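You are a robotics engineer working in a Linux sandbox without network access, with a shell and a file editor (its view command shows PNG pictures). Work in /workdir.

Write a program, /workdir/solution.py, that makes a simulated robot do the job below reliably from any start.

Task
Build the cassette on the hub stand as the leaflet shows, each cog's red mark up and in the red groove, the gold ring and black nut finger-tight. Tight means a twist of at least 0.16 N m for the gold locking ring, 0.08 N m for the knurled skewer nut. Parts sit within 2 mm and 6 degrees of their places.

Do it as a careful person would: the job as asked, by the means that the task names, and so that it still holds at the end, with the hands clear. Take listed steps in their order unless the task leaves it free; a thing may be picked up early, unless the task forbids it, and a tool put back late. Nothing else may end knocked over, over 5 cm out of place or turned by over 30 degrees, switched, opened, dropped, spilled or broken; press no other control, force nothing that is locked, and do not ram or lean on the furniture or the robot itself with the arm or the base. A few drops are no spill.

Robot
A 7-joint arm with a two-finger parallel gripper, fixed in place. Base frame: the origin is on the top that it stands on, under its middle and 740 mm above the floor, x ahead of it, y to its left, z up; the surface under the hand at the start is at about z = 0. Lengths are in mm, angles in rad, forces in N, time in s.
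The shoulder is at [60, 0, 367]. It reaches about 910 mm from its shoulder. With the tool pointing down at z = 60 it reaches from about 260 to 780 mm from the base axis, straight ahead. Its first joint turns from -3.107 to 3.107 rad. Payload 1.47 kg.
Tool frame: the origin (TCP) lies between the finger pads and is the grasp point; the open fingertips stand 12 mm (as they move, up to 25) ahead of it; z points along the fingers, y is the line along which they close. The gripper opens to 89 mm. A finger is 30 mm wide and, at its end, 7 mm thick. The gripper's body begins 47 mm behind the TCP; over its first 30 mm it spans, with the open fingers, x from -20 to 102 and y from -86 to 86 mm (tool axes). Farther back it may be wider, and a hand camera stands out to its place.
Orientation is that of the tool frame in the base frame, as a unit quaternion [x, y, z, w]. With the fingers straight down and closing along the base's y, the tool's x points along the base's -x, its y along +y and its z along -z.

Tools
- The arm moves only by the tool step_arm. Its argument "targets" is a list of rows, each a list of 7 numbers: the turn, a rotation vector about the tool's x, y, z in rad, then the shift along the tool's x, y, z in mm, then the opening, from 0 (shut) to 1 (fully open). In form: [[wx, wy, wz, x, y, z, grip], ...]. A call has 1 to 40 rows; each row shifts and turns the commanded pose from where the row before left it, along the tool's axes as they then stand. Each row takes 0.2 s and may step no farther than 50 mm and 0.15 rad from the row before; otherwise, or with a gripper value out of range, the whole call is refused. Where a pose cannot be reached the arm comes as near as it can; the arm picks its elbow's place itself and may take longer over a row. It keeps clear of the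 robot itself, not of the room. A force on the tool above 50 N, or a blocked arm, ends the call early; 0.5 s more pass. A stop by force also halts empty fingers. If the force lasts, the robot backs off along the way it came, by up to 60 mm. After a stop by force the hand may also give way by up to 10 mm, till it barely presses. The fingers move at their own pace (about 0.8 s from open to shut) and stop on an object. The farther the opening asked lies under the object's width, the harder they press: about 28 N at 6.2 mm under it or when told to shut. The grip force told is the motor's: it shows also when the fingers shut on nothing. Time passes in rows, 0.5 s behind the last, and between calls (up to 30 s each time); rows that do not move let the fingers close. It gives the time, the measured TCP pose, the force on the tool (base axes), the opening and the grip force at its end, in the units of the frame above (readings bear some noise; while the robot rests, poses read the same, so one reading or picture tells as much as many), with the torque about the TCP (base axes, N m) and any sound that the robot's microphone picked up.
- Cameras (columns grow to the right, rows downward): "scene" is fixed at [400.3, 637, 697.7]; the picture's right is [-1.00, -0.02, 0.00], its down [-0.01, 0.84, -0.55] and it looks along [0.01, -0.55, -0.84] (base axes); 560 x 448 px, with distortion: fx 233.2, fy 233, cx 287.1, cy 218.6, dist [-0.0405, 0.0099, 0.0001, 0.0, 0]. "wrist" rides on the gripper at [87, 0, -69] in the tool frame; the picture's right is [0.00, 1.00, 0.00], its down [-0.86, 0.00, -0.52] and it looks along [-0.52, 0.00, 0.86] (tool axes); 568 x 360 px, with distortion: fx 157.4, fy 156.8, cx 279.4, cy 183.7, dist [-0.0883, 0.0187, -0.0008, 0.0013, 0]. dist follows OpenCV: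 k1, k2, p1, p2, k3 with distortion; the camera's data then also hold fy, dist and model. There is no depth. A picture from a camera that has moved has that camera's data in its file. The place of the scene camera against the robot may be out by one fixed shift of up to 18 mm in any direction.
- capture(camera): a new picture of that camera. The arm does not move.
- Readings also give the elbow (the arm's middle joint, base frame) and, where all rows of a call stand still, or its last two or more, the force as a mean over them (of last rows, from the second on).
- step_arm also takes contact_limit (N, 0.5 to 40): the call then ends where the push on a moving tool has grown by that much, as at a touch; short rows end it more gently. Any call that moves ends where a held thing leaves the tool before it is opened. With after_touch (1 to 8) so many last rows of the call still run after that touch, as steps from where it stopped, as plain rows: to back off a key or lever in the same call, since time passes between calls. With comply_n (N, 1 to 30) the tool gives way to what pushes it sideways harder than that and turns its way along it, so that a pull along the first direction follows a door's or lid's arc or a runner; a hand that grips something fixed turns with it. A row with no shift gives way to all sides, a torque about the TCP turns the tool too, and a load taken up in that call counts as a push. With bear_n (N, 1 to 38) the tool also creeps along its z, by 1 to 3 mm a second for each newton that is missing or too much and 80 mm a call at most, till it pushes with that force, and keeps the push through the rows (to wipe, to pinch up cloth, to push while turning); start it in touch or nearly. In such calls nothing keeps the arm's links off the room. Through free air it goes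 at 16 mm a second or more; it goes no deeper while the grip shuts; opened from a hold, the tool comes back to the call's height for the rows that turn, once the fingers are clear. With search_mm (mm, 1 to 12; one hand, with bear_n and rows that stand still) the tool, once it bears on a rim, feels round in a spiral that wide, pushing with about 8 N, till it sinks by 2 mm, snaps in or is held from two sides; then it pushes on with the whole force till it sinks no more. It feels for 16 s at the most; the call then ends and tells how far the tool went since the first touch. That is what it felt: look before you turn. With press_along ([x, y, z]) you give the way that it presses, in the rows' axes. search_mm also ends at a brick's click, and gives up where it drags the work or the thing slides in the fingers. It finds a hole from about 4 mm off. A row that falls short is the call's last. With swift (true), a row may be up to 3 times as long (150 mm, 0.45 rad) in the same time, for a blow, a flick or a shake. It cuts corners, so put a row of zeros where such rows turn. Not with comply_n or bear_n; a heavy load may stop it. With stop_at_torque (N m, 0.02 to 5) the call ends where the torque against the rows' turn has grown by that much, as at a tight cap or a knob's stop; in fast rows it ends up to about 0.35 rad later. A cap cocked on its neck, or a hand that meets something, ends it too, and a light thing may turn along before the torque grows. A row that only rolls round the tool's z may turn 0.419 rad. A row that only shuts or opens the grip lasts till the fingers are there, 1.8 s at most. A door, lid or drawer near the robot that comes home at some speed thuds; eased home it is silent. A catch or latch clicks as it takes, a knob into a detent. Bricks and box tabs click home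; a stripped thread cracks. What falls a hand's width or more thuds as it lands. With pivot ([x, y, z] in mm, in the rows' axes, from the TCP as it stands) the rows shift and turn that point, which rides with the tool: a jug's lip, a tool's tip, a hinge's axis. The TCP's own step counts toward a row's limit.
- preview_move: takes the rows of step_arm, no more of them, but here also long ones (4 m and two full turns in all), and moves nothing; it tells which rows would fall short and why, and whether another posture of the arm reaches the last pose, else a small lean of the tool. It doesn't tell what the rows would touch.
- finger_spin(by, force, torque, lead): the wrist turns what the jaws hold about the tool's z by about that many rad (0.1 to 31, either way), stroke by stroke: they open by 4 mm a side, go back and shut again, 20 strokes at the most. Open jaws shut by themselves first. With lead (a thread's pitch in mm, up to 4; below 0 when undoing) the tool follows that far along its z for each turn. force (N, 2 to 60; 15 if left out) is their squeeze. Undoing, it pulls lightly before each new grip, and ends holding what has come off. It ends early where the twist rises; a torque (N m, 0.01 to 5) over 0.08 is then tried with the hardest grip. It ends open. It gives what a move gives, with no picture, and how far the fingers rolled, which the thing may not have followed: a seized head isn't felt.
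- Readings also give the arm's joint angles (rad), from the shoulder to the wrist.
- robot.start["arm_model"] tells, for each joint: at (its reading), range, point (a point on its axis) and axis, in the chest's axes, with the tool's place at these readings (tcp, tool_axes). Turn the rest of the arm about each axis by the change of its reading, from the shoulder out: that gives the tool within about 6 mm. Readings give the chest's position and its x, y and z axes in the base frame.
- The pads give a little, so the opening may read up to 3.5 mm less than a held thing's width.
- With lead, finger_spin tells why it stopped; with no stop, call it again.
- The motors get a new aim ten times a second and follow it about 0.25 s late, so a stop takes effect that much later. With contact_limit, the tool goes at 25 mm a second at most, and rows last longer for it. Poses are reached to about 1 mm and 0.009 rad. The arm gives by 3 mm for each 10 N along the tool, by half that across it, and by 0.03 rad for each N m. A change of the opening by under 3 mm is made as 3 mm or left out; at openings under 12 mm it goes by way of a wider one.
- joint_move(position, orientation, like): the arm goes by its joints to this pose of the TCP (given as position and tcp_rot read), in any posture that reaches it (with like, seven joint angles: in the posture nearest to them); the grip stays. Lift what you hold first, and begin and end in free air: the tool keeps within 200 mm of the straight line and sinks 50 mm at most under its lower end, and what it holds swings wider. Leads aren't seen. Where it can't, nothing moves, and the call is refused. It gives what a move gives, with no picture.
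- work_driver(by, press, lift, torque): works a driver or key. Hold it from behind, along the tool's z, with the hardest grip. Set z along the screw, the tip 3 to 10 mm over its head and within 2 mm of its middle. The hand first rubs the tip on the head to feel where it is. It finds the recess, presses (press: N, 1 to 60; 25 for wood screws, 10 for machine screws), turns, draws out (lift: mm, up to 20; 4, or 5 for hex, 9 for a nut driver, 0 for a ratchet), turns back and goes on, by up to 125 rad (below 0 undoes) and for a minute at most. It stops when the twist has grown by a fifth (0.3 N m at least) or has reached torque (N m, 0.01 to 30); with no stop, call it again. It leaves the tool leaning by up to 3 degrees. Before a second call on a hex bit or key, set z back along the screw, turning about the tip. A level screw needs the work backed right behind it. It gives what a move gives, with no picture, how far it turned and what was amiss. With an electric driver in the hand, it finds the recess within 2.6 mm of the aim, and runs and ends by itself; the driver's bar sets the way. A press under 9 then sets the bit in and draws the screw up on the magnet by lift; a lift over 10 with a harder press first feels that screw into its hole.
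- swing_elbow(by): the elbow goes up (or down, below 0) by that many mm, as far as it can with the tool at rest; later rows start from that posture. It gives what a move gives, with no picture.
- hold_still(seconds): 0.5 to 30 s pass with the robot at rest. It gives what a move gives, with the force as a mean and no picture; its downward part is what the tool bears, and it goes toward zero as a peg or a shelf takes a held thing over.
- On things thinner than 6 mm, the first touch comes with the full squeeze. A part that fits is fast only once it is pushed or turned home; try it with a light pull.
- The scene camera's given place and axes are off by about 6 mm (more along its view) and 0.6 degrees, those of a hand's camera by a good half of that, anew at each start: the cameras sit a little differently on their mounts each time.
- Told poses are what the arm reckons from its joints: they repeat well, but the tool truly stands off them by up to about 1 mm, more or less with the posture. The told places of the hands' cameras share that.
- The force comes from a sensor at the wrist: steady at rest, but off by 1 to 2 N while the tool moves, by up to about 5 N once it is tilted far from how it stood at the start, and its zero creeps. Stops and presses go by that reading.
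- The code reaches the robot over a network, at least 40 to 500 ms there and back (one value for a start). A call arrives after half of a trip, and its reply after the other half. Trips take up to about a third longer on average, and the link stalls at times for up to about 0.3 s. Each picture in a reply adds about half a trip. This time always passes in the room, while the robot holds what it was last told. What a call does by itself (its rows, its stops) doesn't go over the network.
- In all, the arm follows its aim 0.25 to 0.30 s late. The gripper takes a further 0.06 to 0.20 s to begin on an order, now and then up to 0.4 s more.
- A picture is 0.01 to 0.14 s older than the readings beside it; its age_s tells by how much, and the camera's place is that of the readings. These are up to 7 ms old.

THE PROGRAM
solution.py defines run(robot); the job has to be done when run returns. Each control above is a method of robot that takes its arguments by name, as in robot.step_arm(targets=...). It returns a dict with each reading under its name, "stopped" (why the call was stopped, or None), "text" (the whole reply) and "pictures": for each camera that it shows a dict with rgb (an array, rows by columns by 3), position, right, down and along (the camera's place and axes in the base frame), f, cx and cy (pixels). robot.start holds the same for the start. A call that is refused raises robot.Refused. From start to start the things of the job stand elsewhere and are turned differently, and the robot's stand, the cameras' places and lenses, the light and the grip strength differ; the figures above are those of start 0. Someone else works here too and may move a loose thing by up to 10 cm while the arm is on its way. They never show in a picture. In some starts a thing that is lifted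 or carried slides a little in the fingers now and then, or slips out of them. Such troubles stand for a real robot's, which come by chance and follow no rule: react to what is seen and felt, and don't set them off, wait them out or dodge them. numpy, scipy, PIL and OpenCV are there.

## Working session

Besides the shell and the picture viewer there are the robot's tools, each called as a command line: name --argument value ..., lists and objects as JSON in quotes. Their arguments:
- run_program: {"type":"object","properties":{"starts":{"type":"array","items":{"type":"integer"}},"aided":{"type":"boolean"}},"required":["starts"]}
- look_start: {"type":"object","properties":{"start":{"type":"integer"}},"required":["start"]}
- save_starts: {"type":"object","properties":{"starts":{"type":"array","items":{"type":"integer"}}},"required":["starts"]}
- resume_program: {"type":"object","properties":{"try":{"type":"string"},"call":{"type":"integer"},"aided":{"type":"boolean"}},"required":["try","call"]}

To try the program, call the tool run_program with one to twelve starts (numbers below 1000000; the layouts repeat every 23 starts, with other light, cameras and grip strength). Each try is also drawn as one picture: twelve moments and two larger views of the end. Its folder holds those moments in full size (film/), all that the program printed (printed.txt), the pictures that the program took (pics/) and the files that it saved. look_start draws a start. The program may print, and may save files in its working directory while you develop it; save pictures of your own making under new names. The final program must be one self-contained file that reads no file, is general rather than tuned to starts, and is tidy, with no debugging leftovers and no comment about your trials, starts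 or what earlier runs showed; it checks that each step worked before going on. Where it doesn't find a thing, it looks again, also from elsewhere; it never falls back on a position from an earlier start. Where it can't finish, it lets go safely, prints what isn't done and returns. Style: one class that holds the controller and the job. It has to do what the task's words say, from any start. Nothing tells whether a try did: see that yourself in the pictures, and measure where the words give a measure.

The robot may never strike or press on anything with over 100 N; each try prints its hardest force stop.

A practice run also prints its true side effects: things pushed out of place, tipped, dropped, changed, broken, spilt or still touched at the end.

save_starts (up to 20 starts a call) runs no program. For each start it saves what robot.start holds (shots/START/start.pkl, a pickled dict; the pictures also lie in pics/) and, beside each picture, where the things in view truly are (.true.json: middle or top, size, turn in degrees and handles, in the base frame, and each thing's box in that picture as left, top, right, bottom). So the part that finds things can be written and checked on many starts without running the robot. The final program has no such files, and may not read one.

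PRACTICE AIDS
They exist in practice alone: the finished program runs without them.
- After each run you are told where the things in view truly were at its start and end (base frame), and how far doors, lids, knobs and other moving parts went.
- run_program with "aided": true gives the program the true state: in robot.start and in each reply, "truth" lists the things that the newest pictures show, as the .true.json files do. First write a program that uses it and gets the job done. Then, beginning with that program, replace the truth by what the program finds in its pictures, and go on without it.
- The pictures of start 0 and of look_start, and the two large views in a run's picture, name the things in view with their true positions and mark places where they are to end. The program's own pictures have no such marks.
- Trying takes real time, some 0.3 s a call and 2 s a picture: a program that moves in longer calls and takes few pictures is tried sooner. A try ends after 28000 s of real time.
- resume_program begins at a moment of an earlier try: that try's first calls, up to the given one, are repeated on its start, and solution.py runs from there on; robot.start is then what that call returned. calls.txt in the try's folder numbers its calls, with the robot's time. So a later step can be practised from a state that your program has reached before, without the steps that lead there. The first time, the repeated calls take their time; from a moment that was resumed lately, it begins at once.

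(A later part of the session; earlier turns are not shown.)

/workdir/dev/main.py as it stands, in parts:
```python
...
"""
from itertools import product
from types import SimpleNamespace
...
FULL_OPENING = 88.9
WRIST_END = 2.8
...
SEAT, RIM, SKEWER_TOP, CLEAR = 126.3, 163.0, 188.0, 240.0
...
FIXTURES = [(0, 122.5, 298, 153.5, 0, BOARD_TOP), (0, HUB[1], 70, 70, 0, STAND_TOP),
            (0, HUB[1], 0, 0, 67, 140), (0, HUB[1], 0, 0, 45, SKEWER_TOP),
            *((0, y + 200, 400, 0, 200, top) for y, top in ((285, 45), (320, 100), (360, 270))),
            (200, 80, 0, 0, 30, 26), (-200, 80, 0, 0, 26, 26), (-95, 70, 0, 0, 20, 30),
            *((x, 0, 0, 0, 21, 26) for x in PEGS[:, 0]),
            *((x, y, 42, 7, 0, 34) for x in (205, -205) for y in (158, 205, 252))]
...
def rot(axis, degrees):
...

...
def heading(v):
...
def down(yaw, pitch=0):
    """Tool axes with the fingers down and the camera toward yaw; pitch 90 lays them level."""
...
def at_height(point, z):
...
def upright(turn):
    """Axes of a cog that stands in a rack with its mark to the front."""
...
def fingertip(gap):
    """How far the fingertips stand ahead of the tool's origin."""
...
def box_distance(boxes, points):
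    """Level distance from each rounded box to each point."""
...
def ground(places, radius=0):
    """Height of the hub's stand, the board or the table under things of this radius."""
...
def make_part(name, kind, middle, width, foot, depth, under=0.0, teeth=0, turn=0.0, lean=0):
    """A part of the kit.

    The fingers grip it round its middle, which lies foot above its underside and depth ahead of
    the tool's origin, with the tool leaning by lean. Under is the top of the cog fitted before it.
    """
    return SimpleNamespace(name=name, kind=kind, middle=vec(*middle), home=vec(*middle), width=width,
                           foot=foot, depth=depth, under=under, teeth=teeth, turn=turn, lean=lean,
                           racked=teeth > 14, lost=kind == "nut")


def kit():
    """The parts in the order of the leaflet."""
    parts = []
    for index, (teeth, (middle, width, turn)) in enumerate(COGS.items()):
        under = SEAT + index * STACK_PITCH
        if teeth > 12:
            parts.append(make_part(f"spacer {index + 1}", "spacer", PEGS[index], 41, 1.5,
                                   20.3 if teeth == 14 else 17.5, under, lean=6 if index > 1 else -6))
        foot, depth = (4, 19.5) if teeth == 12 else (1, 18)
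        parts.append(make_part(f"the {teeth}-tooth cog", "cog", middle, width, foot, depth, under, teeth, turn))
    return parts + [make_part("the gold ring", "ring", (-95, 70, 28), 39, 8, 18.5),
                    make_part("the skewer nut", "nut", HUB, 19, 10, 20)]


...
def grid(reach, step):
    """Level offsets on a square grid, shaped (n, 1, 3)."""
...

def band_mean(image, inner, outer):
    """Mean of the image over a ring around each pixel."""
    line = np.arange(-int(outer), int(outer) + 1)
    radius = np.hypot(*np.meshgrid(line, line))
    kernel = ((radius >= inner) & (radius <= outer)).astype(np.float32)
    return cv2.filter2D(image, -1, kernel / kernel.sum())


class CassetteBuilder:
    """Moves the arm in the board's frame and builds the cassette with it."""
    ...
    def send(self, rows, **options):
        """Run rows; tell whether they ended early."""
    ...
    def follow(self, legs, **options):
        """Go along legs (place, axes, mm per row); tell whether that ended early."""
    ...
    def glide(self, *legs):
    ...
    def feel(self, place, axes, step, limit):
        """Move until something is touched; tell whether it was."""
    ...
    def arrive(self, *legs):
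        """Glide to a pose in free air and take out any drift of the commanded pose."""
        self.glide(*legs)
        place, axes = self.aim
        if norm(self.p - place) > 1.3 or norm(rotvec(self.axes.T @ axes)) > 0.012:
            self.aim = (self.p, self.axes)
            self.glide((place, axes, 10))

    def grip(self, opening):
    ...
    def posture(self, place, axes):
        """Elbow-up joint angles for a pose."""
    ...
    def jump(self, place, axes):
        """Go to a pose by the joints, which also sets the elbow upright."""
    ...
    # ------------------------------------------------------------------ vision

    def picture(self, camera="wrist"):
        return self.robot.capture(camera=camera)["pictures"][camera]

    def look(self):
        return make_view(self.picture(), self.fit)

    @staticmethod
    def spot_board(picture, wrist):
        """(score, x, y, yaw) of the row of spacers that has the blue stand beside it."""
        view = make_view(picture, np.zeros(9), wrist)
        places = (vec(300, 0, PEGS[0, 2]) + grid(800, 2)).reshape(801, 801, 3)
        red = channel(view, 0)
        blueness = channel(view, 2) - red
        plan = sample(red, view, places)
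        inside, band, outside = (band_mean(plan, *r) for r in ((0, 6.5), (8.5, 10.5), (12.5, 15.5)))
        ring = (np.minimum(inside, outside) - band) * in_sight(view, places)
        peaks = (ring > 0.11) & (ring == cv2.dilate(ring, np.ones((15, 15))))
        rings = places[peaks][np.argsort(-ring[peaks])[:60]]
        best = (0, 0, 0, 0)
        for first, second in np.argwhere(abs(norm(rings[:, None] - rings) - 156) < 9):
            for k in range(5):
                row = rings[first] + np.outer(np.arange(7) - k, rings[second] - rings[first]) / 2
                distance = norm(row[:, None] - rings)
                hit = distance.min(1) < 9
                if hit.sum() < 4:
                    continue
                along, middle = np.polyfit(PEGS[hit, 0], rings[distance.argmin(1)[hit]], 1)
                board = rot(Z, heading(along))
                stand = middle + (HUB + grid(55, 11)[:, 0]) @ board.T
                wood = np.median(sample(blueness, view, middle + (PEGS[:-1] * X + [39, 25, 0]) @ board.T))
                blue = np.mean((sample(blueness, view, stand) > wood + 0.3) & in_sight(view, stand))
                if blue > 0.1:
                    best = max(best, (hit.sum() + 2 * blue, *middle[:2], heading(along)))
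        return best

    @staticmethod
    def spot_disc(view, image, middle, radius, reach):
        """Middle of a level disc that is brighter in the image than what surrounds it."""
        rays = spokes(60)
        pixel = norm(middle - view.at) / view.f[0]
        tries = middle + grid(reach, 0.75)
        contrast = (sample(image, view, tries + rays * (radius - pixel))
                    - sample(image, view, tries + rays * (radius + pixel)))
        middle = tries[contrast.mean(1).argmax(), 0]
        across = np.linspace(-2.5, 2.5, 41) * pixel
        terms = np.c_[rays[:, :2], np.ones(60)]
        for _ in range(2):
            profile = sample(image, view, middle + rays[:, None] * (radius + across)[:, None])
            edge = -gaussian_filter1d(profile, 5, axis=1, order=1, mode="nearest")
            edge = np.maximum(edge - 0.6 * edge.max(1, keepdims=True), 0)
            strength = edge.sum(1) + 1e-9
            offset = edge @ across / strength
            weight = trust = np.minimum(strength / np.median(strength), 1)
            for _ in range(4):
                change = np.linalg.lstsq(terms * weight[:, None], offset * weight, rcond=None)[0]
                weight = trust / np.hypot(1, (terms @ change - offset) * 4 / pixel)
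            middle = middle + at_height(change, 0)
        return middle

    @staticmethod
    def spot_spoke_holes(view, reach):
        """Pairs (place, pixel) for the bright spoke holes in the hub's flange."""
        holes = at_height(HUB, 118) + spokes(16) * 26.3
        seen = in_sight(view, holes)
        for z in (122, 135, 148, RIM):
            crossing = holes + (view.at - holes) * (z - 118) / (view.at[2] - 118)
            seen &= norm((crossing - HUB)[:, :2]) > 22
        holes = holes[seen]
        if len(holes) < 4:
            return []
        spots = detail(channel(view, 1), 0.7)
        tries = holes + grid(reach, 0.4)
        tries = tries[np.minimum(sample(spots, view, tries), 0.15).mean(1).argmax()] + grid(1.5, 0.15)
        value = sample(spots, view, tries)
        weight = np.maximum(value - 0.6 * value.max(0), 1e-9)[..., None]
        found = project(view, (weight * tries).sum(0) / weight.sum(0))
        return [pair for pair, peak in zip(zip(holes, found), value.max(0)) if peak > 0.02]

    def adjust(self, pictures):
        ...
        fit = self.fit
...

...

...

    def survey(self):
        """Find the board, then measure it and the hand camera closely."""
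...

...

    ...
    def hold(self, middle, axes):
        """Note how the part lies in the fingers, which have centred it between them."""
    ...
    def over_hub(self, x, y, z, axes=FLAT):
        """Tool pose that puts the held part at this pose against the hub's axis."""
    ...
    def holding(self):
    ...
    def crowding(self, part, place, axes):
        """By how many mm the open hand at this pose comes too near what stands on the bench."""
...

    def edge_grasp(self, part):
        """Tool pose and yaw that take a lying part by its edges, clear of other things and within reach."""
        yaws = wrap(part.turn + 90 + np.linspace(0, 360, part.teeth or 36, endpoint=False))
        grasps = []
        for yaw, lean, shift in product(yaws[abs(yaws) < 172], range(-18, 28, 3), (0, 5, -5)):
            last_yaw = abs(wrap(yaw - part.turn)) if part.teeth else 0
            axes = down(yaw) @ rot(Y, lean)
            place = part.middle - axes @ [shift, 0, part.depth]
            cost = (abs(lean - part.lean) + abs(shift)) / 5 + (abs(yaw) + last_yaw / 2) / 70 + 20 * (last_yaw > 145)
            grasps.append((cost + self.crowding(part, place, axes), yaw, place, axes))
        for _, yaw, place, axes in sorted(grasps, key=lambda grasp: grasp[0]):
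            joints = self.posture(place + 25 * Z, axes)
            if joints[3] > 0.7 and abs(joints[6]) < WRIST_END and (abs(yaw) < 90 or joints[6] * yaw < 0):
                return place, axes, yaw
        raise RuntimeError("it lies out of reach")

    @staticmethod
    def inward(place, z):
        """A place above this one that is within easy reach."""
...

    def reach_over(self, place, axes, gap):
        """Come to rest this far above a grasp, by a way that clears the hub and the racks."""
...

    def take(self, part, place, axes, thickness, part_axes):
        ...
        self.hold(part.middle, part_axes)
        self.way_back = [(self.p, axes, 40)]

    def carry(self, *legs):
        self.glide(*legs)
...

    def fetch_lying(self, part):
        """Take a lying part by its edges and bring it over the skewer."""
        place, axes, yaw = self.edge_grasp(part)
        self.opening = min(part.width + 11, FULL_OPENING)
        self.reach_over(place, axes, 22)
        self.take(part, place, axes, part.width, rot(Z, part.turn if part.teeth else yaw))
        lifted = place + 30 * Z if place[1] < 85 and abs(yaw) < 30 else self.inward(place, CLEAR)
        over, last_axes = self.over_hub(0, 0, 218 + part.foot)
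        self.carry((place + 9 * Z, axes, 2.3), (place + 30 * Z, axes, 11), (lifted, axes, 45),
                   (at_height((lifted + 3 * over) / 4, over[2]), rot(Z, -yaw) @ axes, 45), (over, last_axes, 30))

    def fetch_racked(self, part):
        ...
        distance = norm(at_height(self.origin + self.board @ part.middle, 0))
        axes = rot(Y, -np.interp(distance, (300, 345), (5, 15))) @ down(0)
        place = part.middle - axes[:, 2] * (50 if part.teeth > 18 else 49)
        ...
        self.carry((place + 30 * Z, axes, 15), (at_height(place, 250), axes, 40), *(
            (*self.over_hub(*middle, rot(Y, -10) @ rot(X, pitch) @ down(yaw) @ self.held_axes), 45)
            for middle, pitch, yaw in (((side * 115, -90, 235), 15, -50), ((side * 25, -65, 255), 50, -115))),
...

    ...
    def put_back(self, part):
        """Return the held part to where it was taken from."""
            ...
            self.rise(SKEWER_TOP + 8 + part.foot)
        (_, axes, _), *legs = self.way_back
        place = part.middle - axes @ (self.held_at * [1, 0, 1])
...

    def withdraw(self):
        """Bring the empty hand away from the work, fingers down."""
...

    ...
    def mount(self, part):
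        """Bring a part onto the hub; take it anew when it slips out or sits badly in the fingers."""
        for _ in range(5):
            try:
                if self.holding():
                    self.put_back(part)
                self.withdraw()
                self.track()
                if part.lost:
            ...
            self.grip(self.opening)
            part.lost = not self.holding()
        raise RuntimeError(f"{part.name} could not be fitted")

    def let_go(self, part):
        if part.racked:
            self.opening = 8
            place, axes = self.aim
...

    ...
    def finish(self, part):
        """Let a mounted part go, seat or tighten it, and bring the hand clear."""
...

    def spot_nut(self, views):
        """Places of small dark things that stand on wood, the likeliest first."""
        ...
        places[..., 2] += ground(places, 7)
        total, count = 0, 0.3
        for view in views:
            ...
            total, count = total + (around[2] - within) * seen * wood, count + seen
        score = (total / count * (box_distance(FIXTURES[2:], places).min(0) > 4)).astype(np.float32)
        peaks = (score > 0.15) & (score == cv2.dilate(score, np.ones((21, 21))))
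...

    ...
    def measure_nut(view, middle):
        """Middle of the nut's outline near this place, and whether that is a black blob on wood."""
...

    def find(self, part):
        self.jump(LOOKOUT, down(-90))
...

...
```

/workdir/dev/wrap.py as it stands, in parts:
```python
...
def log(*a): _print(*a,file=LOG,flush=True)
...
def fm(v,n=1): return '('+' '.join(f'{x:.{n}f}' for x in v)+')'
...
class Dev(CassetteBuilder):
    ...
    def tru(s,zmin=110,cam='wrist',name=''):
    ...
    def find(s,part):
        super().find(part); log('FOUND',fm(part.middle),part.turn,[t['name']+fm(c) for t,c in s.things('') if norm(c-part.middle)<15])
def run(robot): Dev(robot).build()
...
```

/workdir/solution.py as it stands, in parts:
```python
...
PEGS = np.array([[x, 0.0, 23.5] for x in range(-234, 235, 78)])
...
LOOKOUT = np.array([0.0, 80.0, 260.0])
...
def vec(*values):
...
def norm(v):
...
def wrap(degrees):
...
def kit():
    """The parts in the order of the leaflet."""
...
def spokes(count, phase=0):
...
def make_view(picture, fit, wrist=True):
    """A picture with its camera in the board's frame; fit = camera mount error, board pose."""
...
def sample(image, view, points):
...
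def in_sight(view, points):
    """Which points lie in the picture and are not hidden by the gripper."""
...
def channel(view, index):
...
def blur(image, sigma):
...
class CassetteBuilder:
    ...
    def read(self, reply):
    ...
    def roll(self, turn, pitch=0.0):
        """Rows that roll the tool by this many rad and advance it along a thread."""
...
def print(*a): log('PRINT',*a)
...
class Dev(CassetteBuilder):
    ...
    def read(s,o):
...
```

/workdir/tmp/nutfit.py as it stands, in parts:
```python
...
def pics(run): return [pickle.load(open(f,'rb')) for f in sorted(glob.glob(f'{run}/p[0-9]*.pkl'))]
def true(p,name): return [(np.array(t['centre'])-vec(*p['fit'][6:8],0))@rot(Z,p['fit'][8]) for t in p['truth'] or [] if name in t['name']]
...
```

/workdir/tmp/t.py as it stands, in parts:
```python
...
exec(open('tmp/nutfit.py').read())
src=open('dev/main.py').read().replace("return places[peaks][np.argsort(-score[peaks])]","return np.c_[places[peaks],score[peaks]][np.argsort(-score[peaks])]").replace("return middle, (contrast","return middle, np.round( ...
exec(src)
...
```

```bash
cd /workdir
cat > tmp/loc.py <<'E'
__name__='x'
exec(open('tmp/nutfit.py').read())
import time
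N={'fourteen':14,'twelve':12,'sixteen':16,'eighteen':18,'twenty one':21,'twenty four':24,'twenty eight':28,'thirty two':32}
def tint(view):
    return blur(channel(view,1),.6)+2j*blur(channel(view,0)-channel(view,2),.9)
def outline(part,views,poses):
    rays=spokes(4*part.teeth or 48)
    axes=Rotation.from_euler('xy',poses[:,3:],degrees=True).as_matrix() if not part.racked else Rotation.from_euler('XY',poses[:,3:],degrees=True).as_matrix()
    ways=rays@axes.transpose(0,2,1); r=part.width/2; hole=12.2 if part.kind=='ring' else 17.3
    score=0; wave=[]
    k=len(rays)//24
    for view,image in views:
        at=lambda rad,w=ways[:,::k]: poses[:,None,:3]+w*rad
        a,b,c,d=(sample(image,view,at(q)) for q in (hole-1.7,hole+1.6,r-(6.5 if part.teeth else 1.5),r+1.7))
        seen=in_sight(view,at(r))
        rough=abs(c-np.roll(c,1,1))
        score=score+((np.tanh(abs(a-b)/.3)+np.tanh(abs(c-d)/.3)-np.tanh(rough/.3))*seen).mean(1)
        if part.teeth:
            p=at(r-3,ways); t=sample(image,view,p).reshape(len(poses),-1,4); sn=in_sight(view,p[:,::4])
            u,v=((t[...,0]-t[...,2])*sn).mean(1),((t[...,1]-t[...,3])*sn).mean(1)
            score=score+2*np.tanh(np.hypot(abs(u),abs(v))/.3)
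            s=np.conj(((c-d)*seen).mean(1)); wave.append((u*s).real+1j*(v*s).real)
    return score/len(views),axes,sum(wave)
def fit(part,views,centre,spread,seed=0):
    rng=np.random.default_rng(seed); views=[(v,tint(v)) for v in views]
    poses=centre+rng.uniform(-1,1,(12000,5))*spread
    if part.racked: poses[:,2]+=part.width/2*abs(np.sin(np.radians(poses[:,3])))
    for size in np.geomspace(4,.15,14):
        sc,axes,w=outline(part,views,poses); o=np.argsort(-sc)[:int(10+40*size)]
        best=poses[o]
        poses=np.r_[best,best[rng.integers(len(best),size=1200)]+rng.normal(size=(1200,5))*size*[1,1,1,*[115/part.width]*2]]
    return best[0],axes[o[0]],sc[o[0]],np.angle(w[o[0]],deg=True)/part.teeth if part.teeth else 0
def redness(views,m,axes):
    pts=m+spokes(180)@axes.T*21
    s=sum(sample(blur(channel(v,0)-channel(v,1),.8),v,pts)*in_sight(v,pts) for v in views)/len(views); s-=np.median(s)
    return 2*s.argmax(),s.max()
K=kit(); C={p.teeth:p for p in K}
def cases(pat):
  for r in sorted(glob.glob(pat)):
    P=pics(r)
    for tag in dict.fromkeys(p['tag'] for p in P if p['tag'][:5]=='close'):
        n=tag[6:]; Q=[p for p in P if p['tag']==tag]; O=[p for p in P if p['tag']=='over']
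        T=[(t,true(dict(p,truth=[t]),'')[0]) for p in O+Q for t in p['truth'] if n in t['name']]
        t,c=[x for x in T if n!='spacer' or norm(x[1]-PEGS).min()>4][-1]
        part=C[N[n]] if n in N else K[0] if n=='spacer' else K[-2]
        yield r,n,part,t,c,Q,O,P
if 'loc' in sys.argv[0]:
  for r,n,part,t,c,Q,O,P in cases('runs/02[89]_*'):
    if (sys.argv[1]=='r')!=part.racked: continue
    V=[make_view(p['raw'],p['fit']) for p in Q+([O[1+(c[0]<0)]] if part.racked else [])]; t0=time.time()
    if part.racked: b,ax,sc,ph=fit(part,V,vec(part.home[0],part.home[1]+20,20,75,0),vec(25,65,10,80,8))
    else: b,ax,sc,ph=fit(part,V,vec(c[0]+3,c[1]-3,17+part.foot,0,0),vec(10,10,10,25,25))
    print(r[9:],n[:8],(b[:3]-c).round(1),'tilt',t['tilt'],round(np.degrees(np.arccos(ax[2,2]))),b[3:].round(),'sc',round(sc,2),'yaw',round(wrap(t['yaw']-Q[0]['fit'][8])),'ph',round(ph,1),np.round(redness(V,b[:3],ax),2) if part.teeth else '',round(time.time()-t0),flush=True)
E
python3 tmp/loc.py r > tmp/a.txt 2>&1 & python3 tmp/loc.py s; wait; cat tmp/a.txt
```

```text
start39 gold [ 0.4 -0.1 -2.8] tilt 180 4 [-4. -1.] sc 1.68 yaw 0 ph 0  1
start39 spacer [ 0.4 -0.8 -0.2] tilt 0 3 [0. 3.] sc 1.53 yaw 0 ph 0  1
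start1 gold [ 0.2 -0.6  5.6] tilt 0 1 [0. 1.] sc 1.38 yaw -1 ph 0  1
start1 spacer [-0.3 -0.6 -0.7] tilt 20 19 [19. -0.] sc 1.3 yaw 0 ph 0  1
start3 twelve [-0.3 -0.2  2.8] tilt 0 2 [1. 2.] sc 3.21 yaw 39 ph -5.8 [308.     0.16] 1
start35 twelve [-1.   0.1  2. ] tilt 0 4 [1. 4.] sc 2.81 yaw 36 ph -8.7 [306.     0.15] 1
start35 spacer [-0.   0.6 -0.9] tilt 16 18 [ 10. -15.] sc 1.32 yaw -2 ph 0  1
start36 gold [-1.2 -0.1 -1.4] tilt 16 19 [19. -0.] sc 1.66 yaw 2 ph 0  1
start36 spacer [ 0.4  0.8 -1.2] tilt 0 3 [1. 3.] sc 1.41 yaw 0 ph 0  1
start4 fourteen [-0.5  0.1  0.3] tilt 14 13 [-13.  -1.] sc 2.73 yaw -28 ph 10.7 [242.     0.38] 1
start4 spacer [ 0.3 -0.2  1. ] tilt 23 21 [-20.  -7.] sc 1.48 yaw -4 ph 0  1
start5 fourteen [ 0.7 -1.   0.6] tilt 14 13 [-13.  -3.] sc 2.58 yaw -30 ph 7.6 [238.     0.38] 1
start5 spacer [-0.4  0.2 -1.2] tilt 0 0 [-0.  0.] sc 1.61 yaw -1 ph 0  1
start6 fourteen [-0.3  0.2 -1. ] tilt 15 14 [ -3. -13.] sc 2.61 yaw -30 ph 9.2 [240.     0.44] 1
start6 spacer [-0.3  0.3 -0.2] tilt 0 18 [ 8. 17.] sc 1.3 yaw -4 ph 0  1
start7 gold [-0.2  0.2  3.5] tilt 0 3 [-1. -3.] sc 1.63 yaw 5 ph 0  1
start7 spacer [ 0.1 -0.5 -0.3] tilt 0 2 [-1.  1.] sc 1.68 yaw -1 ph 0  1
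start39 thirty t [-1.  -0.8 -1.3] tilt 120 121 [121.  -1.] sc 1.17 yaw 178 ph -0.3 [212.     0.01] 3
start39 twenty o [ 0.  -0.4 -0.3] tilt 129 130 [131.  -7.] sc 1.64 yaw 174 ph 1.8 [212.     0.02] 2
start1 thirty t [-0.1 -1.8 -0.4] tilt 101 102 [102.  -1.] sc 0.96 yaw 178 ph 0.7 [340.     0.05] 3
start1 twenty o [0.5 0.3 0.4] tilt 68 67 [67.  0.] sc 1.79 yaw -178 ph 5.2 [98.    0.34] 2
start3 twenty f [-1.1 -0.7 -0.2] tilt 132 133 [133.   0.] sc 2.06 yaw 176 ph -2.2 [232.     0.02] 2
start3 twenty o [-1.1 -0.6 -0.5] tilt 128 129 [129.  -1.] sc 1.53 yaw 177 ph 4.8 [208.     0.02] 2
start35 thirty t [ 0.3  0.5 -3.5] tilt 90 89 [89.  0.] sc 1.03 yaw 180 ph 1.7 [98.    0.07] 3
start35 twenty e [ 0.3 -1.4  2.2] tilt 1 2 [ 2. -1.] sc 2.8 yaw -166 ph -6.0 [104.     0.25] 3
start36 twenty f [ 0.2 -0.5  0.9] tilt 0 2 [2. 1.] sc 3.02 yaw -173 ph -1.2 [96.    0.26] 2
start36 eighteen [0.4 0.5 0.8] tilt 0 2 [ 2. -0.] sc 3.19 yaw -171 ph -1.3 [98.    0.31] 2
start4 thirty t [-0.5 -1.3 -0.1] tilt 29 29 [29. -0.] sc 2.15 yaw -177 ph -1.3 [94.    0.21] 3
start4 twenty o [-0.2  0.2 -1. ] tilt 18 162 [162.  -1.] sc 2.41 yaw -174 ph -7.3 [262.     0.25] 2
start5 thirty t [ 0.1 -0.7 -1. ] tilt 120 121 [121.  -1.] sc 1.16 yaw 177 ph -0.6 [90.    0.01] 3
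start5 twenty o [ 0.8 -0.3  0.4] tilt 0 1 [1. 1.] sc 2.97 yaw -177 ph 2.9 [94.    0.29] 2
start6 thirty t [-1.   1.1 -1.5] tilt 120 120 [120.   0.] sc 1.19 yaw 176 ph 3.8 [282.     0.01] 3
start6 twenty o [-0.8  0.9 -2.1] tilt 128 129 [129.   0.] sc 1.51 yaw 178 ph 5.0 [262.     0.01] 2
start7 twenty f [ -3.3 -23.1 -36.2] tilt 90 16 [ 8. 14.] sc 1.34 yaw -180 ph 5.5 [42.    0.06] 2
start7 twenty o [0.5 0.5 0.6] tilt 0 0 [ 0. -0.] sc 3.17 yaw -177 ph 3.5 [94.    0.35] 2
```

```bash
cd /workdir && cat > tmp/t9.py <<'E'
exec(open('tmp/loc.py').read())
for r,n,part,t,c,Q,O,P in cases('runs/02[89]_*'):
    if part.racked: continue
    V=[make_view(p['raw'],p['fit']) for p in O[1:]]; V=[(v,tint(v)) for v in V]
    pl=(vec(0,110,4+part.foot)+grid(339,3)).reshape(227,227,3)[50:180]; pl[...,2]+=ground(pl,7)
    sc=outline(part,V,np.c_[pl.reshape(-1,3),np.zeros((pl.size//3,2))])[0].reshape(pl.shape[:2]).astype(np.float32)
    others=np.array([q for p in O for q in true(p,'') if norm(q-c)>3 and q[2]<30 and q[1]<140])
    sc*=norm(pl[...,None,:2]-others[:,:2]).min(-1)>15
    pk=(sc==cv2.dilate(sc,np.ones((15,15)))); o=np.argsort(-sc[pk])[:3]
    print(r[9:],n[:8],c.round(),t['tilt'],[(*(a-c)[:2].round().astype(int).tolist(),round(float(b),2)) for a,b in zip(pl[pk][o],sc[pk][o])])
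E
python3 tmp/t9.py
```

```text
start39 gold [-56.  71.  17.] 180 [(-1, -3, 1.0), (-172, -72, 0.55), (269, 159, 0.54)]
start39 spacer [-125.   91.   14.] 0 [(-1, -2, 0.95), (-109, -92, 0.58), (74, 46, 0.56)]
start1 gold [-71. 102.  17.] 0 [(2, -1, 1.38), (74, 86, 0.49), (293, -112, 0.47)]
start1 spacer [ 36. 103.  20.] 20 [(0, -2, 0.96), (-87, 34, 0.55), (15, 34, 0.52)]
start3 twelve [-199.   81.   22.] 0 [(-2, 2, 2.18), (385, -1, 1.21), (4, 80, 1.18)]
start35 twelve [-200.   79.   22.] 0 [(-4, 1, 1.71), (386, 7, 0.98), (-73, -89, 0.89)]
start35 spacer [170.  48.  19.] 16 [(1, 2, 0.66), (61, -46, 0.56), (-224, 89, 0.55)]
start36 gold [-69. 106.  21.] 16 [(0, 1, 1.37), (279, 157, 0.89), (-144, 100, 0.86)]
start36 spacer [-97.  70.  14.] 0 [(4, 1, 0.9), (310, 199, 0.67), (-119, 139, 0.65)]
start4 fourteen [201.  97.  20.] 14 [(3, 1, 1.5), (-423, 175, 0.94), (-417, -17, 0.93)]
start4 spacer [-3. 11. 21.] 23 [(3, 0, 0.93), (-51, 126, 0.54), (54, 126, 0.52)]
start5 fourteen [192. 101.  20.] 14 [(3, 0, 1.51), (-408, -21, 1.08), (-390, -102, 0.97)]
start5 spacer [-198.   31.   14.] 0 [(0, -2, 0.94), (-12, 232, 0.6), (-36, -29, 0.58)]
start6 fourteen [185.  85.  21.] 15 [(1, 1, 2.17), (-401, -5, 1.08), (-119, -134, 1.06)]
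start6 spacer [-69. 101.  14.] 0 [(-3, -3, 0.86), (-39, -24, 0.64), (165, -150, 0.58)]
start7 gold [-73.  96.  17.] 0 [(1, -1, 1.34), (-134, 155, 0.84), (214, 65, 0.8)]
start7 spacer [-121.   45.   14.] 0 [(1, -1, 1.18), (-86, 212, 0.67), (271, 116, 0.57)]
```

```bash
cd /workdir && python3 - <<'E'
s=open('dev/main.py').read()
def rep(a,b):
    global s
    assert s.count(a)==1,a
    s=s.replace(a,b)
def between(a,b,new):
    global s
    i=s.index(a); j=s.index(b,i); s=s[:i]+new+s[j:]
between('    return SimpleNamespace(name=name','\n\ndef kit','''    axes = upright(turn) if teeth > 14 else rot(Z, turn)
    return SimpleNamespace(name=name, kind=kind, middle=vec(*middle), axes=axes, home=vec(*middle), home_axes=axes,
                           width=width, foot=foot, depth=depth, under=under, teeth=teeth, lean=lean,
                           racked=teeth > 14, lost=kind == "nut")
''')
rep("(4, 19.5) if teeth == 12 else (1, 18)","(4, 19.5) if teeth == 12 else (1, fingertip(width) - 3)")
between('    def edge_grasp','    @staticmethod\n    def inward','''    def edge_grasp(self, part):
        """Tool pose that takes a lying part by its edges, clear of other things, and its turn on the part."""
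        grasps = []
        for spin, lean, shift in product(wrap(90 + np.linspace(0, 360, part.teeth or 36, endpoint=False)),
                                         range(-18, 28, 3), (0, 5, -5)):
            axes = part.axes @ down(spin) @ rot(Y, lean)
            place = part.middle - axes @ [shift, 0, part.depth]
            yaw, last_yaw = heading(axes[:, 0]), abs(spin) if part.teeth else 0
            cost = ((abs(lean - part.lean) + abs(shift)) / 5 + (abs(yaw) + last_yaw / 2) / 70
                    + 30 * abs(axes[2, 1]) + 20 * (last_yaw > 145 or abs(yaw) > 172))
            grasps.append((cost + self.crowding(part, place, axes), yaw, place, axes, spin))
        for _, yaw, place, axes, spin in sorted(grasps, key=lambda grasp: grasp[0]):
            joints = self.posture(place + 25 * Z, axes)
            if joints[3] > 0.7 and abs(joints[6]) < WRIST_END and (abs(yaw) < 90 or joints[6] * yaw < 0):
                return place, axes, spin
        raise RuntimeError("it lies out of reach")

''')
between('    def reach_over','    def carry','''    def reach_over(self, place, axes):
        """Come to rest at a pose above a part, by a way that clears the hub and the racks."""
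        start, start_axes = self.aim
        height = CLEAR if max(start[1], place[1]) > 85 or abs(axes[1, 0]) > 0.5 else 110
        self.arrive((at_height(start, max(height, start[2])), start_axes, 45),
                    (self.inward(place, height), axes, 45), (place, axes, 45))

    def take(self, part, place, axes, thickness, spare):
        """Lower the open fingers round a part, to within spare of this place, and shut them."""
        if self.feel(place, axes, 4, 4) and norm(self.p - place) > spare:
            raise RuntimeError("the fingers met something beside it")
        self.grip(max(thickness - 7, 0))
        if not self.holding() or abs(self.gap - thickness) > 2.5:
            self.grip(min(self.gap + 12, FULL_OPENING))
            raise RuntimeError("the fingers did not get it")
        self.way_back = [(self.p, axes, 40)]

''')
between('    def fetch_lying','        over, last_axes','''    def fetch_lying(self, part):
        """Take a lying part by its edges and bring it over the skewer."""
        place, axes, spin = self.edge_grasp(part)
        self.opening = min(part.width + 11, FULL_OPENING)
        self.reach_over(place + 22 * Z, axes)
        self.take(part, place, axes, part.width, 6)
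        self.hold(part.middle, part.axes @ rot(Z, 0 if part.teeth else spin))
        place, yaw = self.aim[0], heading(axes[:, 0])
        lifted = place + 30 * Z if place[1] < 85 and abs(yaw) < 30 else self.inward(place, CLEAR)
''')
between('        axes = rot(Y, -np.interp','            (*self.over_hub(*middle','''        axes = part.axes @ part.home_axes.T @ rot(Y, -np.interp(distance, (300, 345), (5, 15))) @ down(0)
        place = part.middle - axes[:, 2] * (50 if part.teeth > 18 else 49)
        up = np.cross(axes[:, 1], np.cross(Z, axes[:, 1]))
        up /= norm(up)
        self.opening = 8 + 12 * up[2] ** 3
        self.reach_over(place + (part.width / 2 - 15) * up, axes)
        self.take(part, place, axes, 2, part.width / 2 - 31)
        self.hold(part.middle, part.axes)
        place, side = self.aim[0], np.sign(place[0])
        self.carry((place + 30 * up, axes, 15), (at_height(place + 30 * up, 250), axes, 40), *(
''')
between('        (_, axes, _), *legs = self.way_back','    def withdraw','''        (start, axes, _), (lifted, _, _), *legs = self.way_back
        place, up = part.middle - axes @ (self.held_at * [1, 0, 1]), (lifted - start) / norm(lifted - start)
        self.way_back = []
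        self.arrive(*((at, turned, 30) for at, turned, _ in legs[::-1]), (place + 30 * up, axes, 30))
        self.feel(place, axes, 3, 3)
        self.grip(min(self.gap + 10, FULL_OPENING))
        self.glide((place + (25 + part.racked * part.width / 3) * up, axes, 20))

''')
rep("self.way_back = [(self.p, axes, 40)]","self.way_back = [(*self.aim, 40)]")
rep('''        self.glide(*legs)
        self.way_back += legs
''','''        self.way_back += legs[:2]
        self.glide(*legs)
        self.way_back += legs[2:]
''')
rep("            part.lost = not self.holding()\n","            part.lost = True\n")
rep('''    def let_go(self, part):
''','''    def let_go(self, part):
        self.way_back = []
''')
rep('''def band_mean(''','''def tint(view):
    """Brightness and warmth of a picture as one complex image."""
    return blur(channel(view, 1), 0.6) + 2j * blur(channel(view, 0) - channel(view, 2), 0.9)


def bench_places(step, height):
    """A grid of places this far above the board and the table round it."""
    x, y = np.meshgrid(np.arange(-340.0, 341, step), np.arange(-100.0, 309, step))
    places = np.stack([x, y, 0 * x], -1)
    places[..., 2] = height + ground(places, 7)
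    return places


def best_places(places, score, least, apart):
    """Places where the score peaks, the best first."""
    score = score.astype(np.float32)
    peaks = (score > least) & (score == cv2.dilate(score, np.ones((apart, apart))))
    return places[peaks][np.argsort(-score[peaks])]


def band_mean(''')
between('        peaks = (ring > 0.11)','        best = (0, 0','''        rings = best_places(places, ring, 0.11, 15)[:60]
''')
between('    def spot_nut','        total, count = 0','''    @staticmethod
    def spot_nut(views):
        """Places of small dark things that stand on wood, the likeliest first."""
        places = bench_places(2, 10)
''')
between('        score = (total / count','\n    @staticmethod\n    def measure_nut','''        return best_places(places, total / count * (box_distance(FIXTURES[2:], places).min(0) > 4), 0.15, 21)
''')
between('    def find(','\n\ndef run','''    @staticmethod
    def outline(part, views, poses):
        """How well the hole, rim and teeth of a part show at poses (x, y, z, tilt about x, about y).

        Gives the scores, the axes of the poses and, as complex numbers, the phases of the teeth.
        """
        axes = Rotation.from_euler("XY", poses[:, 3:], degrees=True).as_matrix()
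        middles, radius, hole = poses[:, None, :3], part.width / 2, 12.2 if part.kind == "ring" else 17.3
        rays = spokes(4 * part.teeth or 24) @ axes.transpose(0, 2, 1)
        few = rays[:, ::rays.shape[1] // 24]
        score, phase = 0, np.zeros(len(poses))
        for view in views:
            image = tint(view)
            through, inner, outer, beyond = (sample(image, view, middles + few * r) for r in (
                hole - 1.7, hole + 1.6, radius - (6.5 if part.teeth else 1.5), radius + 1.7))
            seen = in_sight(view, middles + few * radius)
            steps = np.tanh(np.abs([through - inner, outer - beyond, outer - np.roll(outer, 1, 1)]) / 0.3)
            score = score + ((steps[0] + steps[1] - steps[2]) * seen).mean(1)
            if part.teeth:
                flanks = (middles + rays * (radius - 3)).reshape(len(poses), part.teeth, 4, 3)
                shades = (sample(image, view, flanks) * in_sight(view, flanks[:, :, :1])).mean(1)
                ripple = shades[:, :2] - shades[:, 2:]
                score = score + 2 * np.tanh(norm(ripple) / 0.3)
                phase = phase + (ripple * ((outer - beyond) * seen).mean(1, keepdims=True).conj()).real @ [1, 1j]
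        return score / len(views), axes, phase

    def spot_round(self, part, views):
        """Places where a spacer, a cog or the ring may lie, the likeliest first."""
        places = bench_places(3, part.foot + 4)
        score = self.outline(part, views, np.pad(places.reshape(-1, 3), ((0, 0), (0, 2))))[0]
        for other in self.left:
            if other is not part and not other.racked:
                score *= norm(places - other.middle).ravel() > 18
        return best_places(places, score.reshape(places.shape[:2]), 0.5, 15)

    def fit_pose(self, part, views, guess, spread):
        """Score, middle and axes of the best pose near a guess; on a cog the x axis runs through a tooth."""
        random = np.random.default_rng(0)
        poses = guess + random.uniform(-1, 1, (15000, 5)) * spread
        scale = vec(1, 1, 1, 115 / part.width, 115 / part.width)
        for size in np.geomspace(4, 0.15, 14):
            slope = np.sqrt(1 - np.prod(np.cos(np.radians(poses[:, 3:])), 1) ** 2)
            poses[:, 2] = np.maximum(poses[:, 2], ground(poses, -10) - 1)
            raised = poses + np.outer(slope * part.width / 2, [0, 0, 1, 0, 0])
            score, axes, phase = self.outline(part, views, raised)
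            order = np.argsort(-score)[:int(10 + 40 * size)]
            poses = np.r_[poses[order], poses[random.choice(order, 1200)] + random.normal(0, size * scale, (1200, 5))]
        best = order[0]
        return score[best], raised[best, :3], axes[best] @ rot(Z, np.angle(phase[best], True) / max(part.teeth, 1))

    @staticmethod
    def orient_cog(part, views, middle, axes):
        """Axes of a cog by its red mark; where that is hidden, those nearest to how it stood."""
        choices = np.array([axes @ rot(X, flip) @ rot(Z, (tooth + 0.5) * 360 / part.teeth)
                            for flip in (0, 180) for tooth in range(part.teeth)])
        marks, shown = middle - 20.5 * choices[:, :, 1], 0
        for view in views:
            red = sample(blur(channel(view, 0) - channel(view, 1), 0.8), view, marks)
            facing = choices[:, :, 2] @ (view.at - middle) > 0.3 * norm(view.at - middle)
            shown = shown + np.maximum(red - np.median(red) - 0.07, 0) * facing * in_sight(view, marks)
        axes = choices[(shown + 0.01 * (choices * part.home_axes).sum((1, 2))).argmax()]
        if not shown.any() and abs(axes[2, 2]) > 0.8:
            raise RuntimeError("it lies on its face")
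        return axes

    def locate(self, part, near):
        """Look at a ring-shaped part from three sides and note its pose; tell whether it is there."""
        views, in_rack = [], part.teeth > 14 and abs(near[0] - part.home[0]) < 30
        for yaw in (-80, 0, 80):
            y, z = (20, 125) if near[1] < 140 else (min(near[1], 250) + min(yaw, 0), 215)
            self.glide((vec(np.clip(near[0], -200, 170), y, z), down(yaw), 45))
            self.grip(FULL_OPENING)
            views.append(self.look())
        self.glide((at_height(self.p, CLEAR), down(0), 45))
        if in_rack:
            score, middle, axes = self.fit_pose(part, views, vec(near[0], near[1] + 20, 20, 75, 0), (25, 65, 10, 85, 8))
        else:
            score, middle, axes = self.fit_pose(part, views, vec(*near, 0, 0), (12, 12, 12, 25, 25))
        if score < 0.9:
            return False
        part.axes = self.orient_cog(part, views, middle, axes) if part.teeth else axes
        normal = part.axes[:, 2]
        slope = norm(normal[:2])
        part.racked = part.teeth > 14 and slope > 0.6
        if slope < 0.11:
            part.axes, slope = Rotation.align_vectors([Z], [normal])[0].as_matrix() @ part.axes, 0
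        resting = ground(middle) + part.foot + slope * part.width / 2
        if part.racked:
            part.middle = middle
        elif part.width > 80:
            raise RuntimeError("it lies flat and is too wide for the fingers")
        elif norm(middle - part.home) < 4:
            part.middle = part.home
        else:
            part.middle, part.lean = at_height(middle, resting if middle[2] < resting + 4 else middle[2]), 0
        return True

    def locate_nut(self, part, near):
        """Look at the nut closely and note its place; tell whether it is there."""
        part.middle = near
        place, axes, _ = self.edge_grasp(part)
        self.jump(self.inward(place, 270), axes)
        self.arrive((place + 45 * Z, axes, 45))
        part.middle, sound = self.measure_nut(self.look(), near)
        self.withdraw()
        return sound

    def find(self, part):
        """Look for a part whose place is not known."""
        self.jump(LOOKOUT, down(-90))
        if part.teeth > 14 and self.locate(part, part.home):
            return
        views = []
        for x in (130, -130):
            self.glide((vec(x, 90, 260), down(-90), 45))
            views.append(self.look())
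        if part.kind == "nut":
            found = any(self.locate_nut(part, near) for near in self.spot_nut(views)[:4])
        else:
            found = any(self.locate(part, near) for near in self.spot_round(part, views)[:3])
        if not found:
            raise RuntimeError("it is not in sight")

    # -------------------------------------------------------------------- job

    def stand_down(self):
        """Set down what the fingers hold, or else just let it go, and bring the hand clear."""
        self.aim = (self.p, self.axes)
        with suppress(RuntimeError, self.robot.Refused):
            if self.holding() and self.way_back:
                self.put_back(self.left[0])
        with suppress(RuntimeError, self.robot.Refused):
            if self.holding():
                self.grip(min(self.gap + 8, FULL_OPENING))
            self.withdraw()

    def build(self):
        try:
            self.survey()
            while self.left:
                self.mount(self.left[0])
                self.finish(self.left[0])
                self.left.pop(0)
        except (RuntimeError, self.robot.Refused) as trouble:
            print(f"Stopped: {trouble}. Not done:", ", ".join(part.name for part in self.left))
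        self.stand_down()
''')
rep("from itertools","from contextlib import suppress\nfrom itertools")
rep('''                if self.holding():
                    self.put_back(part)
                self.withdraw()
''','''                if self.holding() and self.way_back:
                    self.put_back(part)
                self.withdraw()
''')
open('dev/main.py','w').write(s)
w=open('dev/wrap.py').read()
w=w.replace("log('FOUND',fm(part.middle),part.turn,[t['name']+fm(c) for","log('FOUND',fm(part.middle),'n',fm(part.axes[:,2],2),'mark',fm(-part.axes[:,1],2),[t['name'][:9]+fm(c)+f\" yaw {wrap(t['yaw']-s.fit[8]):.0f} tilt {t['tilt']}\" for")
w+='''def _fp(s,*a):
    r=CassetteBuilder.fit_pose(s,*a); log('FIT',round(r[0],2),fm(r[1]),fm(r[2][:,2],2)); return r
Dev.fit_pose=_fp
'''
open('dev/wrap.py','w').write(w)
E
cat > dev/e4.py <<'E'

class Exp(Dev):
    drop=None
    def carry(s,*legs):
        if s.drop is None: return super().carry(*legs)
        rows=[]; s.send=lambda r,**k: rows.extend(r); s.follow(legs); del s.send
        d=np.cumsum([norm(r[3:6]) for r in rows]); k=int(np.searchsorted(d,s.drop)); s.drop=None
        o=s.opening; s.opening=s.gap+6; rows=rows[:k+3]
        for r in rows[k:]: r[6]=s.opening/FULL_OPENING
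        s.send(rows); s.opening=o; raise RuntimeError('let fall')
def run(robot):
    s=Exp(robot); rng=np.random.default_rng(abs(int(robot.start['position'][0]*100))+SEED); s.survey(); K=list(s.left); C={p.teeth:p for p in K}
    jobs=[K[2*rng.integers(7)],C[32],C[28],C[rng.choice([24,21])],C[rng.choice([14,14,12])]]
    for i,p in enumerate(jobs):
        p.under=SEAT+2*i
        s.drop=rng.uniform(40,170) if p.racked else rng.uniform(60,220)
        try: s.mount(p); s.let_go(p); log('RES ok',p.name)
        except (RuntimeError,robot.Refused) as e: log('RES FAIL',p.name,e); s.stand_down()
        s.left=[q for q in s.left if q is not p]
    s.stand_down(); s.tru(110)
E
b(){ (sed 's/        for _ in range(5):/        for _ in range(3):/' dev/main.py; cat dev/wrap.py dev/e4.py; echo SEED=$1) > solution.py; }; b 0; python3 tmp/fake.py
```

```text
Traceback (most recent call last):
  File "/workdir/tmp/fake.py", line 24, in <module>
    G['run'](Robot()); os.system("grep -E 'PRINT|ERR|==|RES|FOUND' log.txt | cut -c1-120 | uniq | head -30")
    ~~~~~~~~^^^^^^^^^
  File "<string>", line 1116, in run
  File "<string>", line 1087, in mount
  File "<string>", line 758, in mount
  File "<string>", line 625, in put_back
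ValueError: not enough values to unpack (expected at least 2, got 1)
```

```bash
cd /workdir && sed -i "s/s.opening=o; raise/s.opening=o; s.way_back=[]; raise/" dev/e4.py && cat > tmp/b4.sh <<'E'
#!/bin/bash
cd /workdir; (sed 's/        for _ in range(5):/        for _ in range(3):/' dev/main.py; cat dev/wrap.py dev/e4.py; echo SEED=$1) > solution.py
E
chmod +x tmp/b4.sh; tmp/b4.sh 0; timeout 500 python3 tmp/fake.py
```

```text
== spacer 3
PRINT Trouble with spacer 3: let fall
FOUND (-78.0 0.0 23.5) n (0.14 0.21 0.97) mark (0.00 -0.98 0.21) ['cog space(-78.4 0.1 24.0) yaw -0 tilt 0']
PRINT Trouble with spacer 3: its hole is not round the skewer
FOUND (-78.0 0.0 23.5) n (0.14 0.21 0.97) mark (0.00 -0.98 0.21) ['cog space(-78.4 0.1 24.0) yaw -0 tilt 0']
PRINT Trouble with spacer 3: its hole is not round the skewer
RES FAIL spacer 3 spacer 3 could not be fitted
== the 32-tooth cog
PRINT Trouble with the 32-tooth cog: let fall
PRINT Trouble with the 32-tooth cog: it lies flat and is too wide for the fingers
RES FAIL the 32-tooth cog the 32-tooth cog could not be fitted
== the 28-tooth cog
PRINT Trouble with the 28-tooth cog: let fall
FOUND (-223.2 205.3 52.9) n (0.13 -0.61 0.78) mark (-0.23 0.75 0.62) []
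PRINT Trouble with the 28-tooth cog: its hole is not round the skewer
FOUND (-223.2 205.3 52.9) n (0.13 -0.61 0.78) mark (-0.23 0.75 0.62) []
PRINT Trouble with the 28-tooth cog: its hole is not round the skewer
RES FAIL the 28-tooth cog the 28-tooth cog could not be fitted
== the 24-tooth cog
PRINT Trouble with the 24-tooth cog: let fall
FOUND (219.6 187.0 58.7) n (-0.43 -0.50 0.75) mark (-0.04 0.84 0.54) []
PRINT Trouble with the 24-tooth cog: its hole is not round the skewer
FOUND (219.6 187.0 58.7) n (-0.43 -0.50 0.75) mark (-0.04 0.84 0.54) []
PRINT Trouble with the 24-tooth cog: its hole is not round the skewer
RES FAIL the 24-tooth cog the 24-tooth cog could not be fitted
== the 14-tooth cog
PRINT Trouble with the 14-tooth cog: let fall
FOUND (-239.3 300.9 22.4) n (0.32 -0.64 0.70) mark (-0.87 0.09 0.48) []
PRINT Trouble with the 14-tooth cog: its hole is not round the skewer
FOUND (-239.3 300.9 22.4) n (0.32 -0.64 0.70) mark (-0.87 0.09 0.48) []
```

```bash
cd /workdir && python3 - <<'E'
s=open('dev/main.py').read()
s=s.replace('''        if slope < 0.11:
''','''        on_peg = not part.racked and norm(middle - part.home) < 4
        if slope < 0.11 or on_peg:
''').replace("elif norm(middle - part.home) < 4:","elif on_peg:")
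open('dev/main.py','w').write(s)
E
tmp/b4.sh 0; cat > tmp/r.sh <<'E'
#!/bin/bash
cd /workdir; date; for r in runs/$1_*; do echo $r; grep -E "PRINT|ERR|RES|FOUND|FIT${2}" $r/log.txt | grep -v "let fall" | sed -e 's/PRINT Trouble with/T/; s/-tooth cog/T/g' | cut -c1-135; done
E
chmod +x tmp/r.sh
```

```text
(no output)
```

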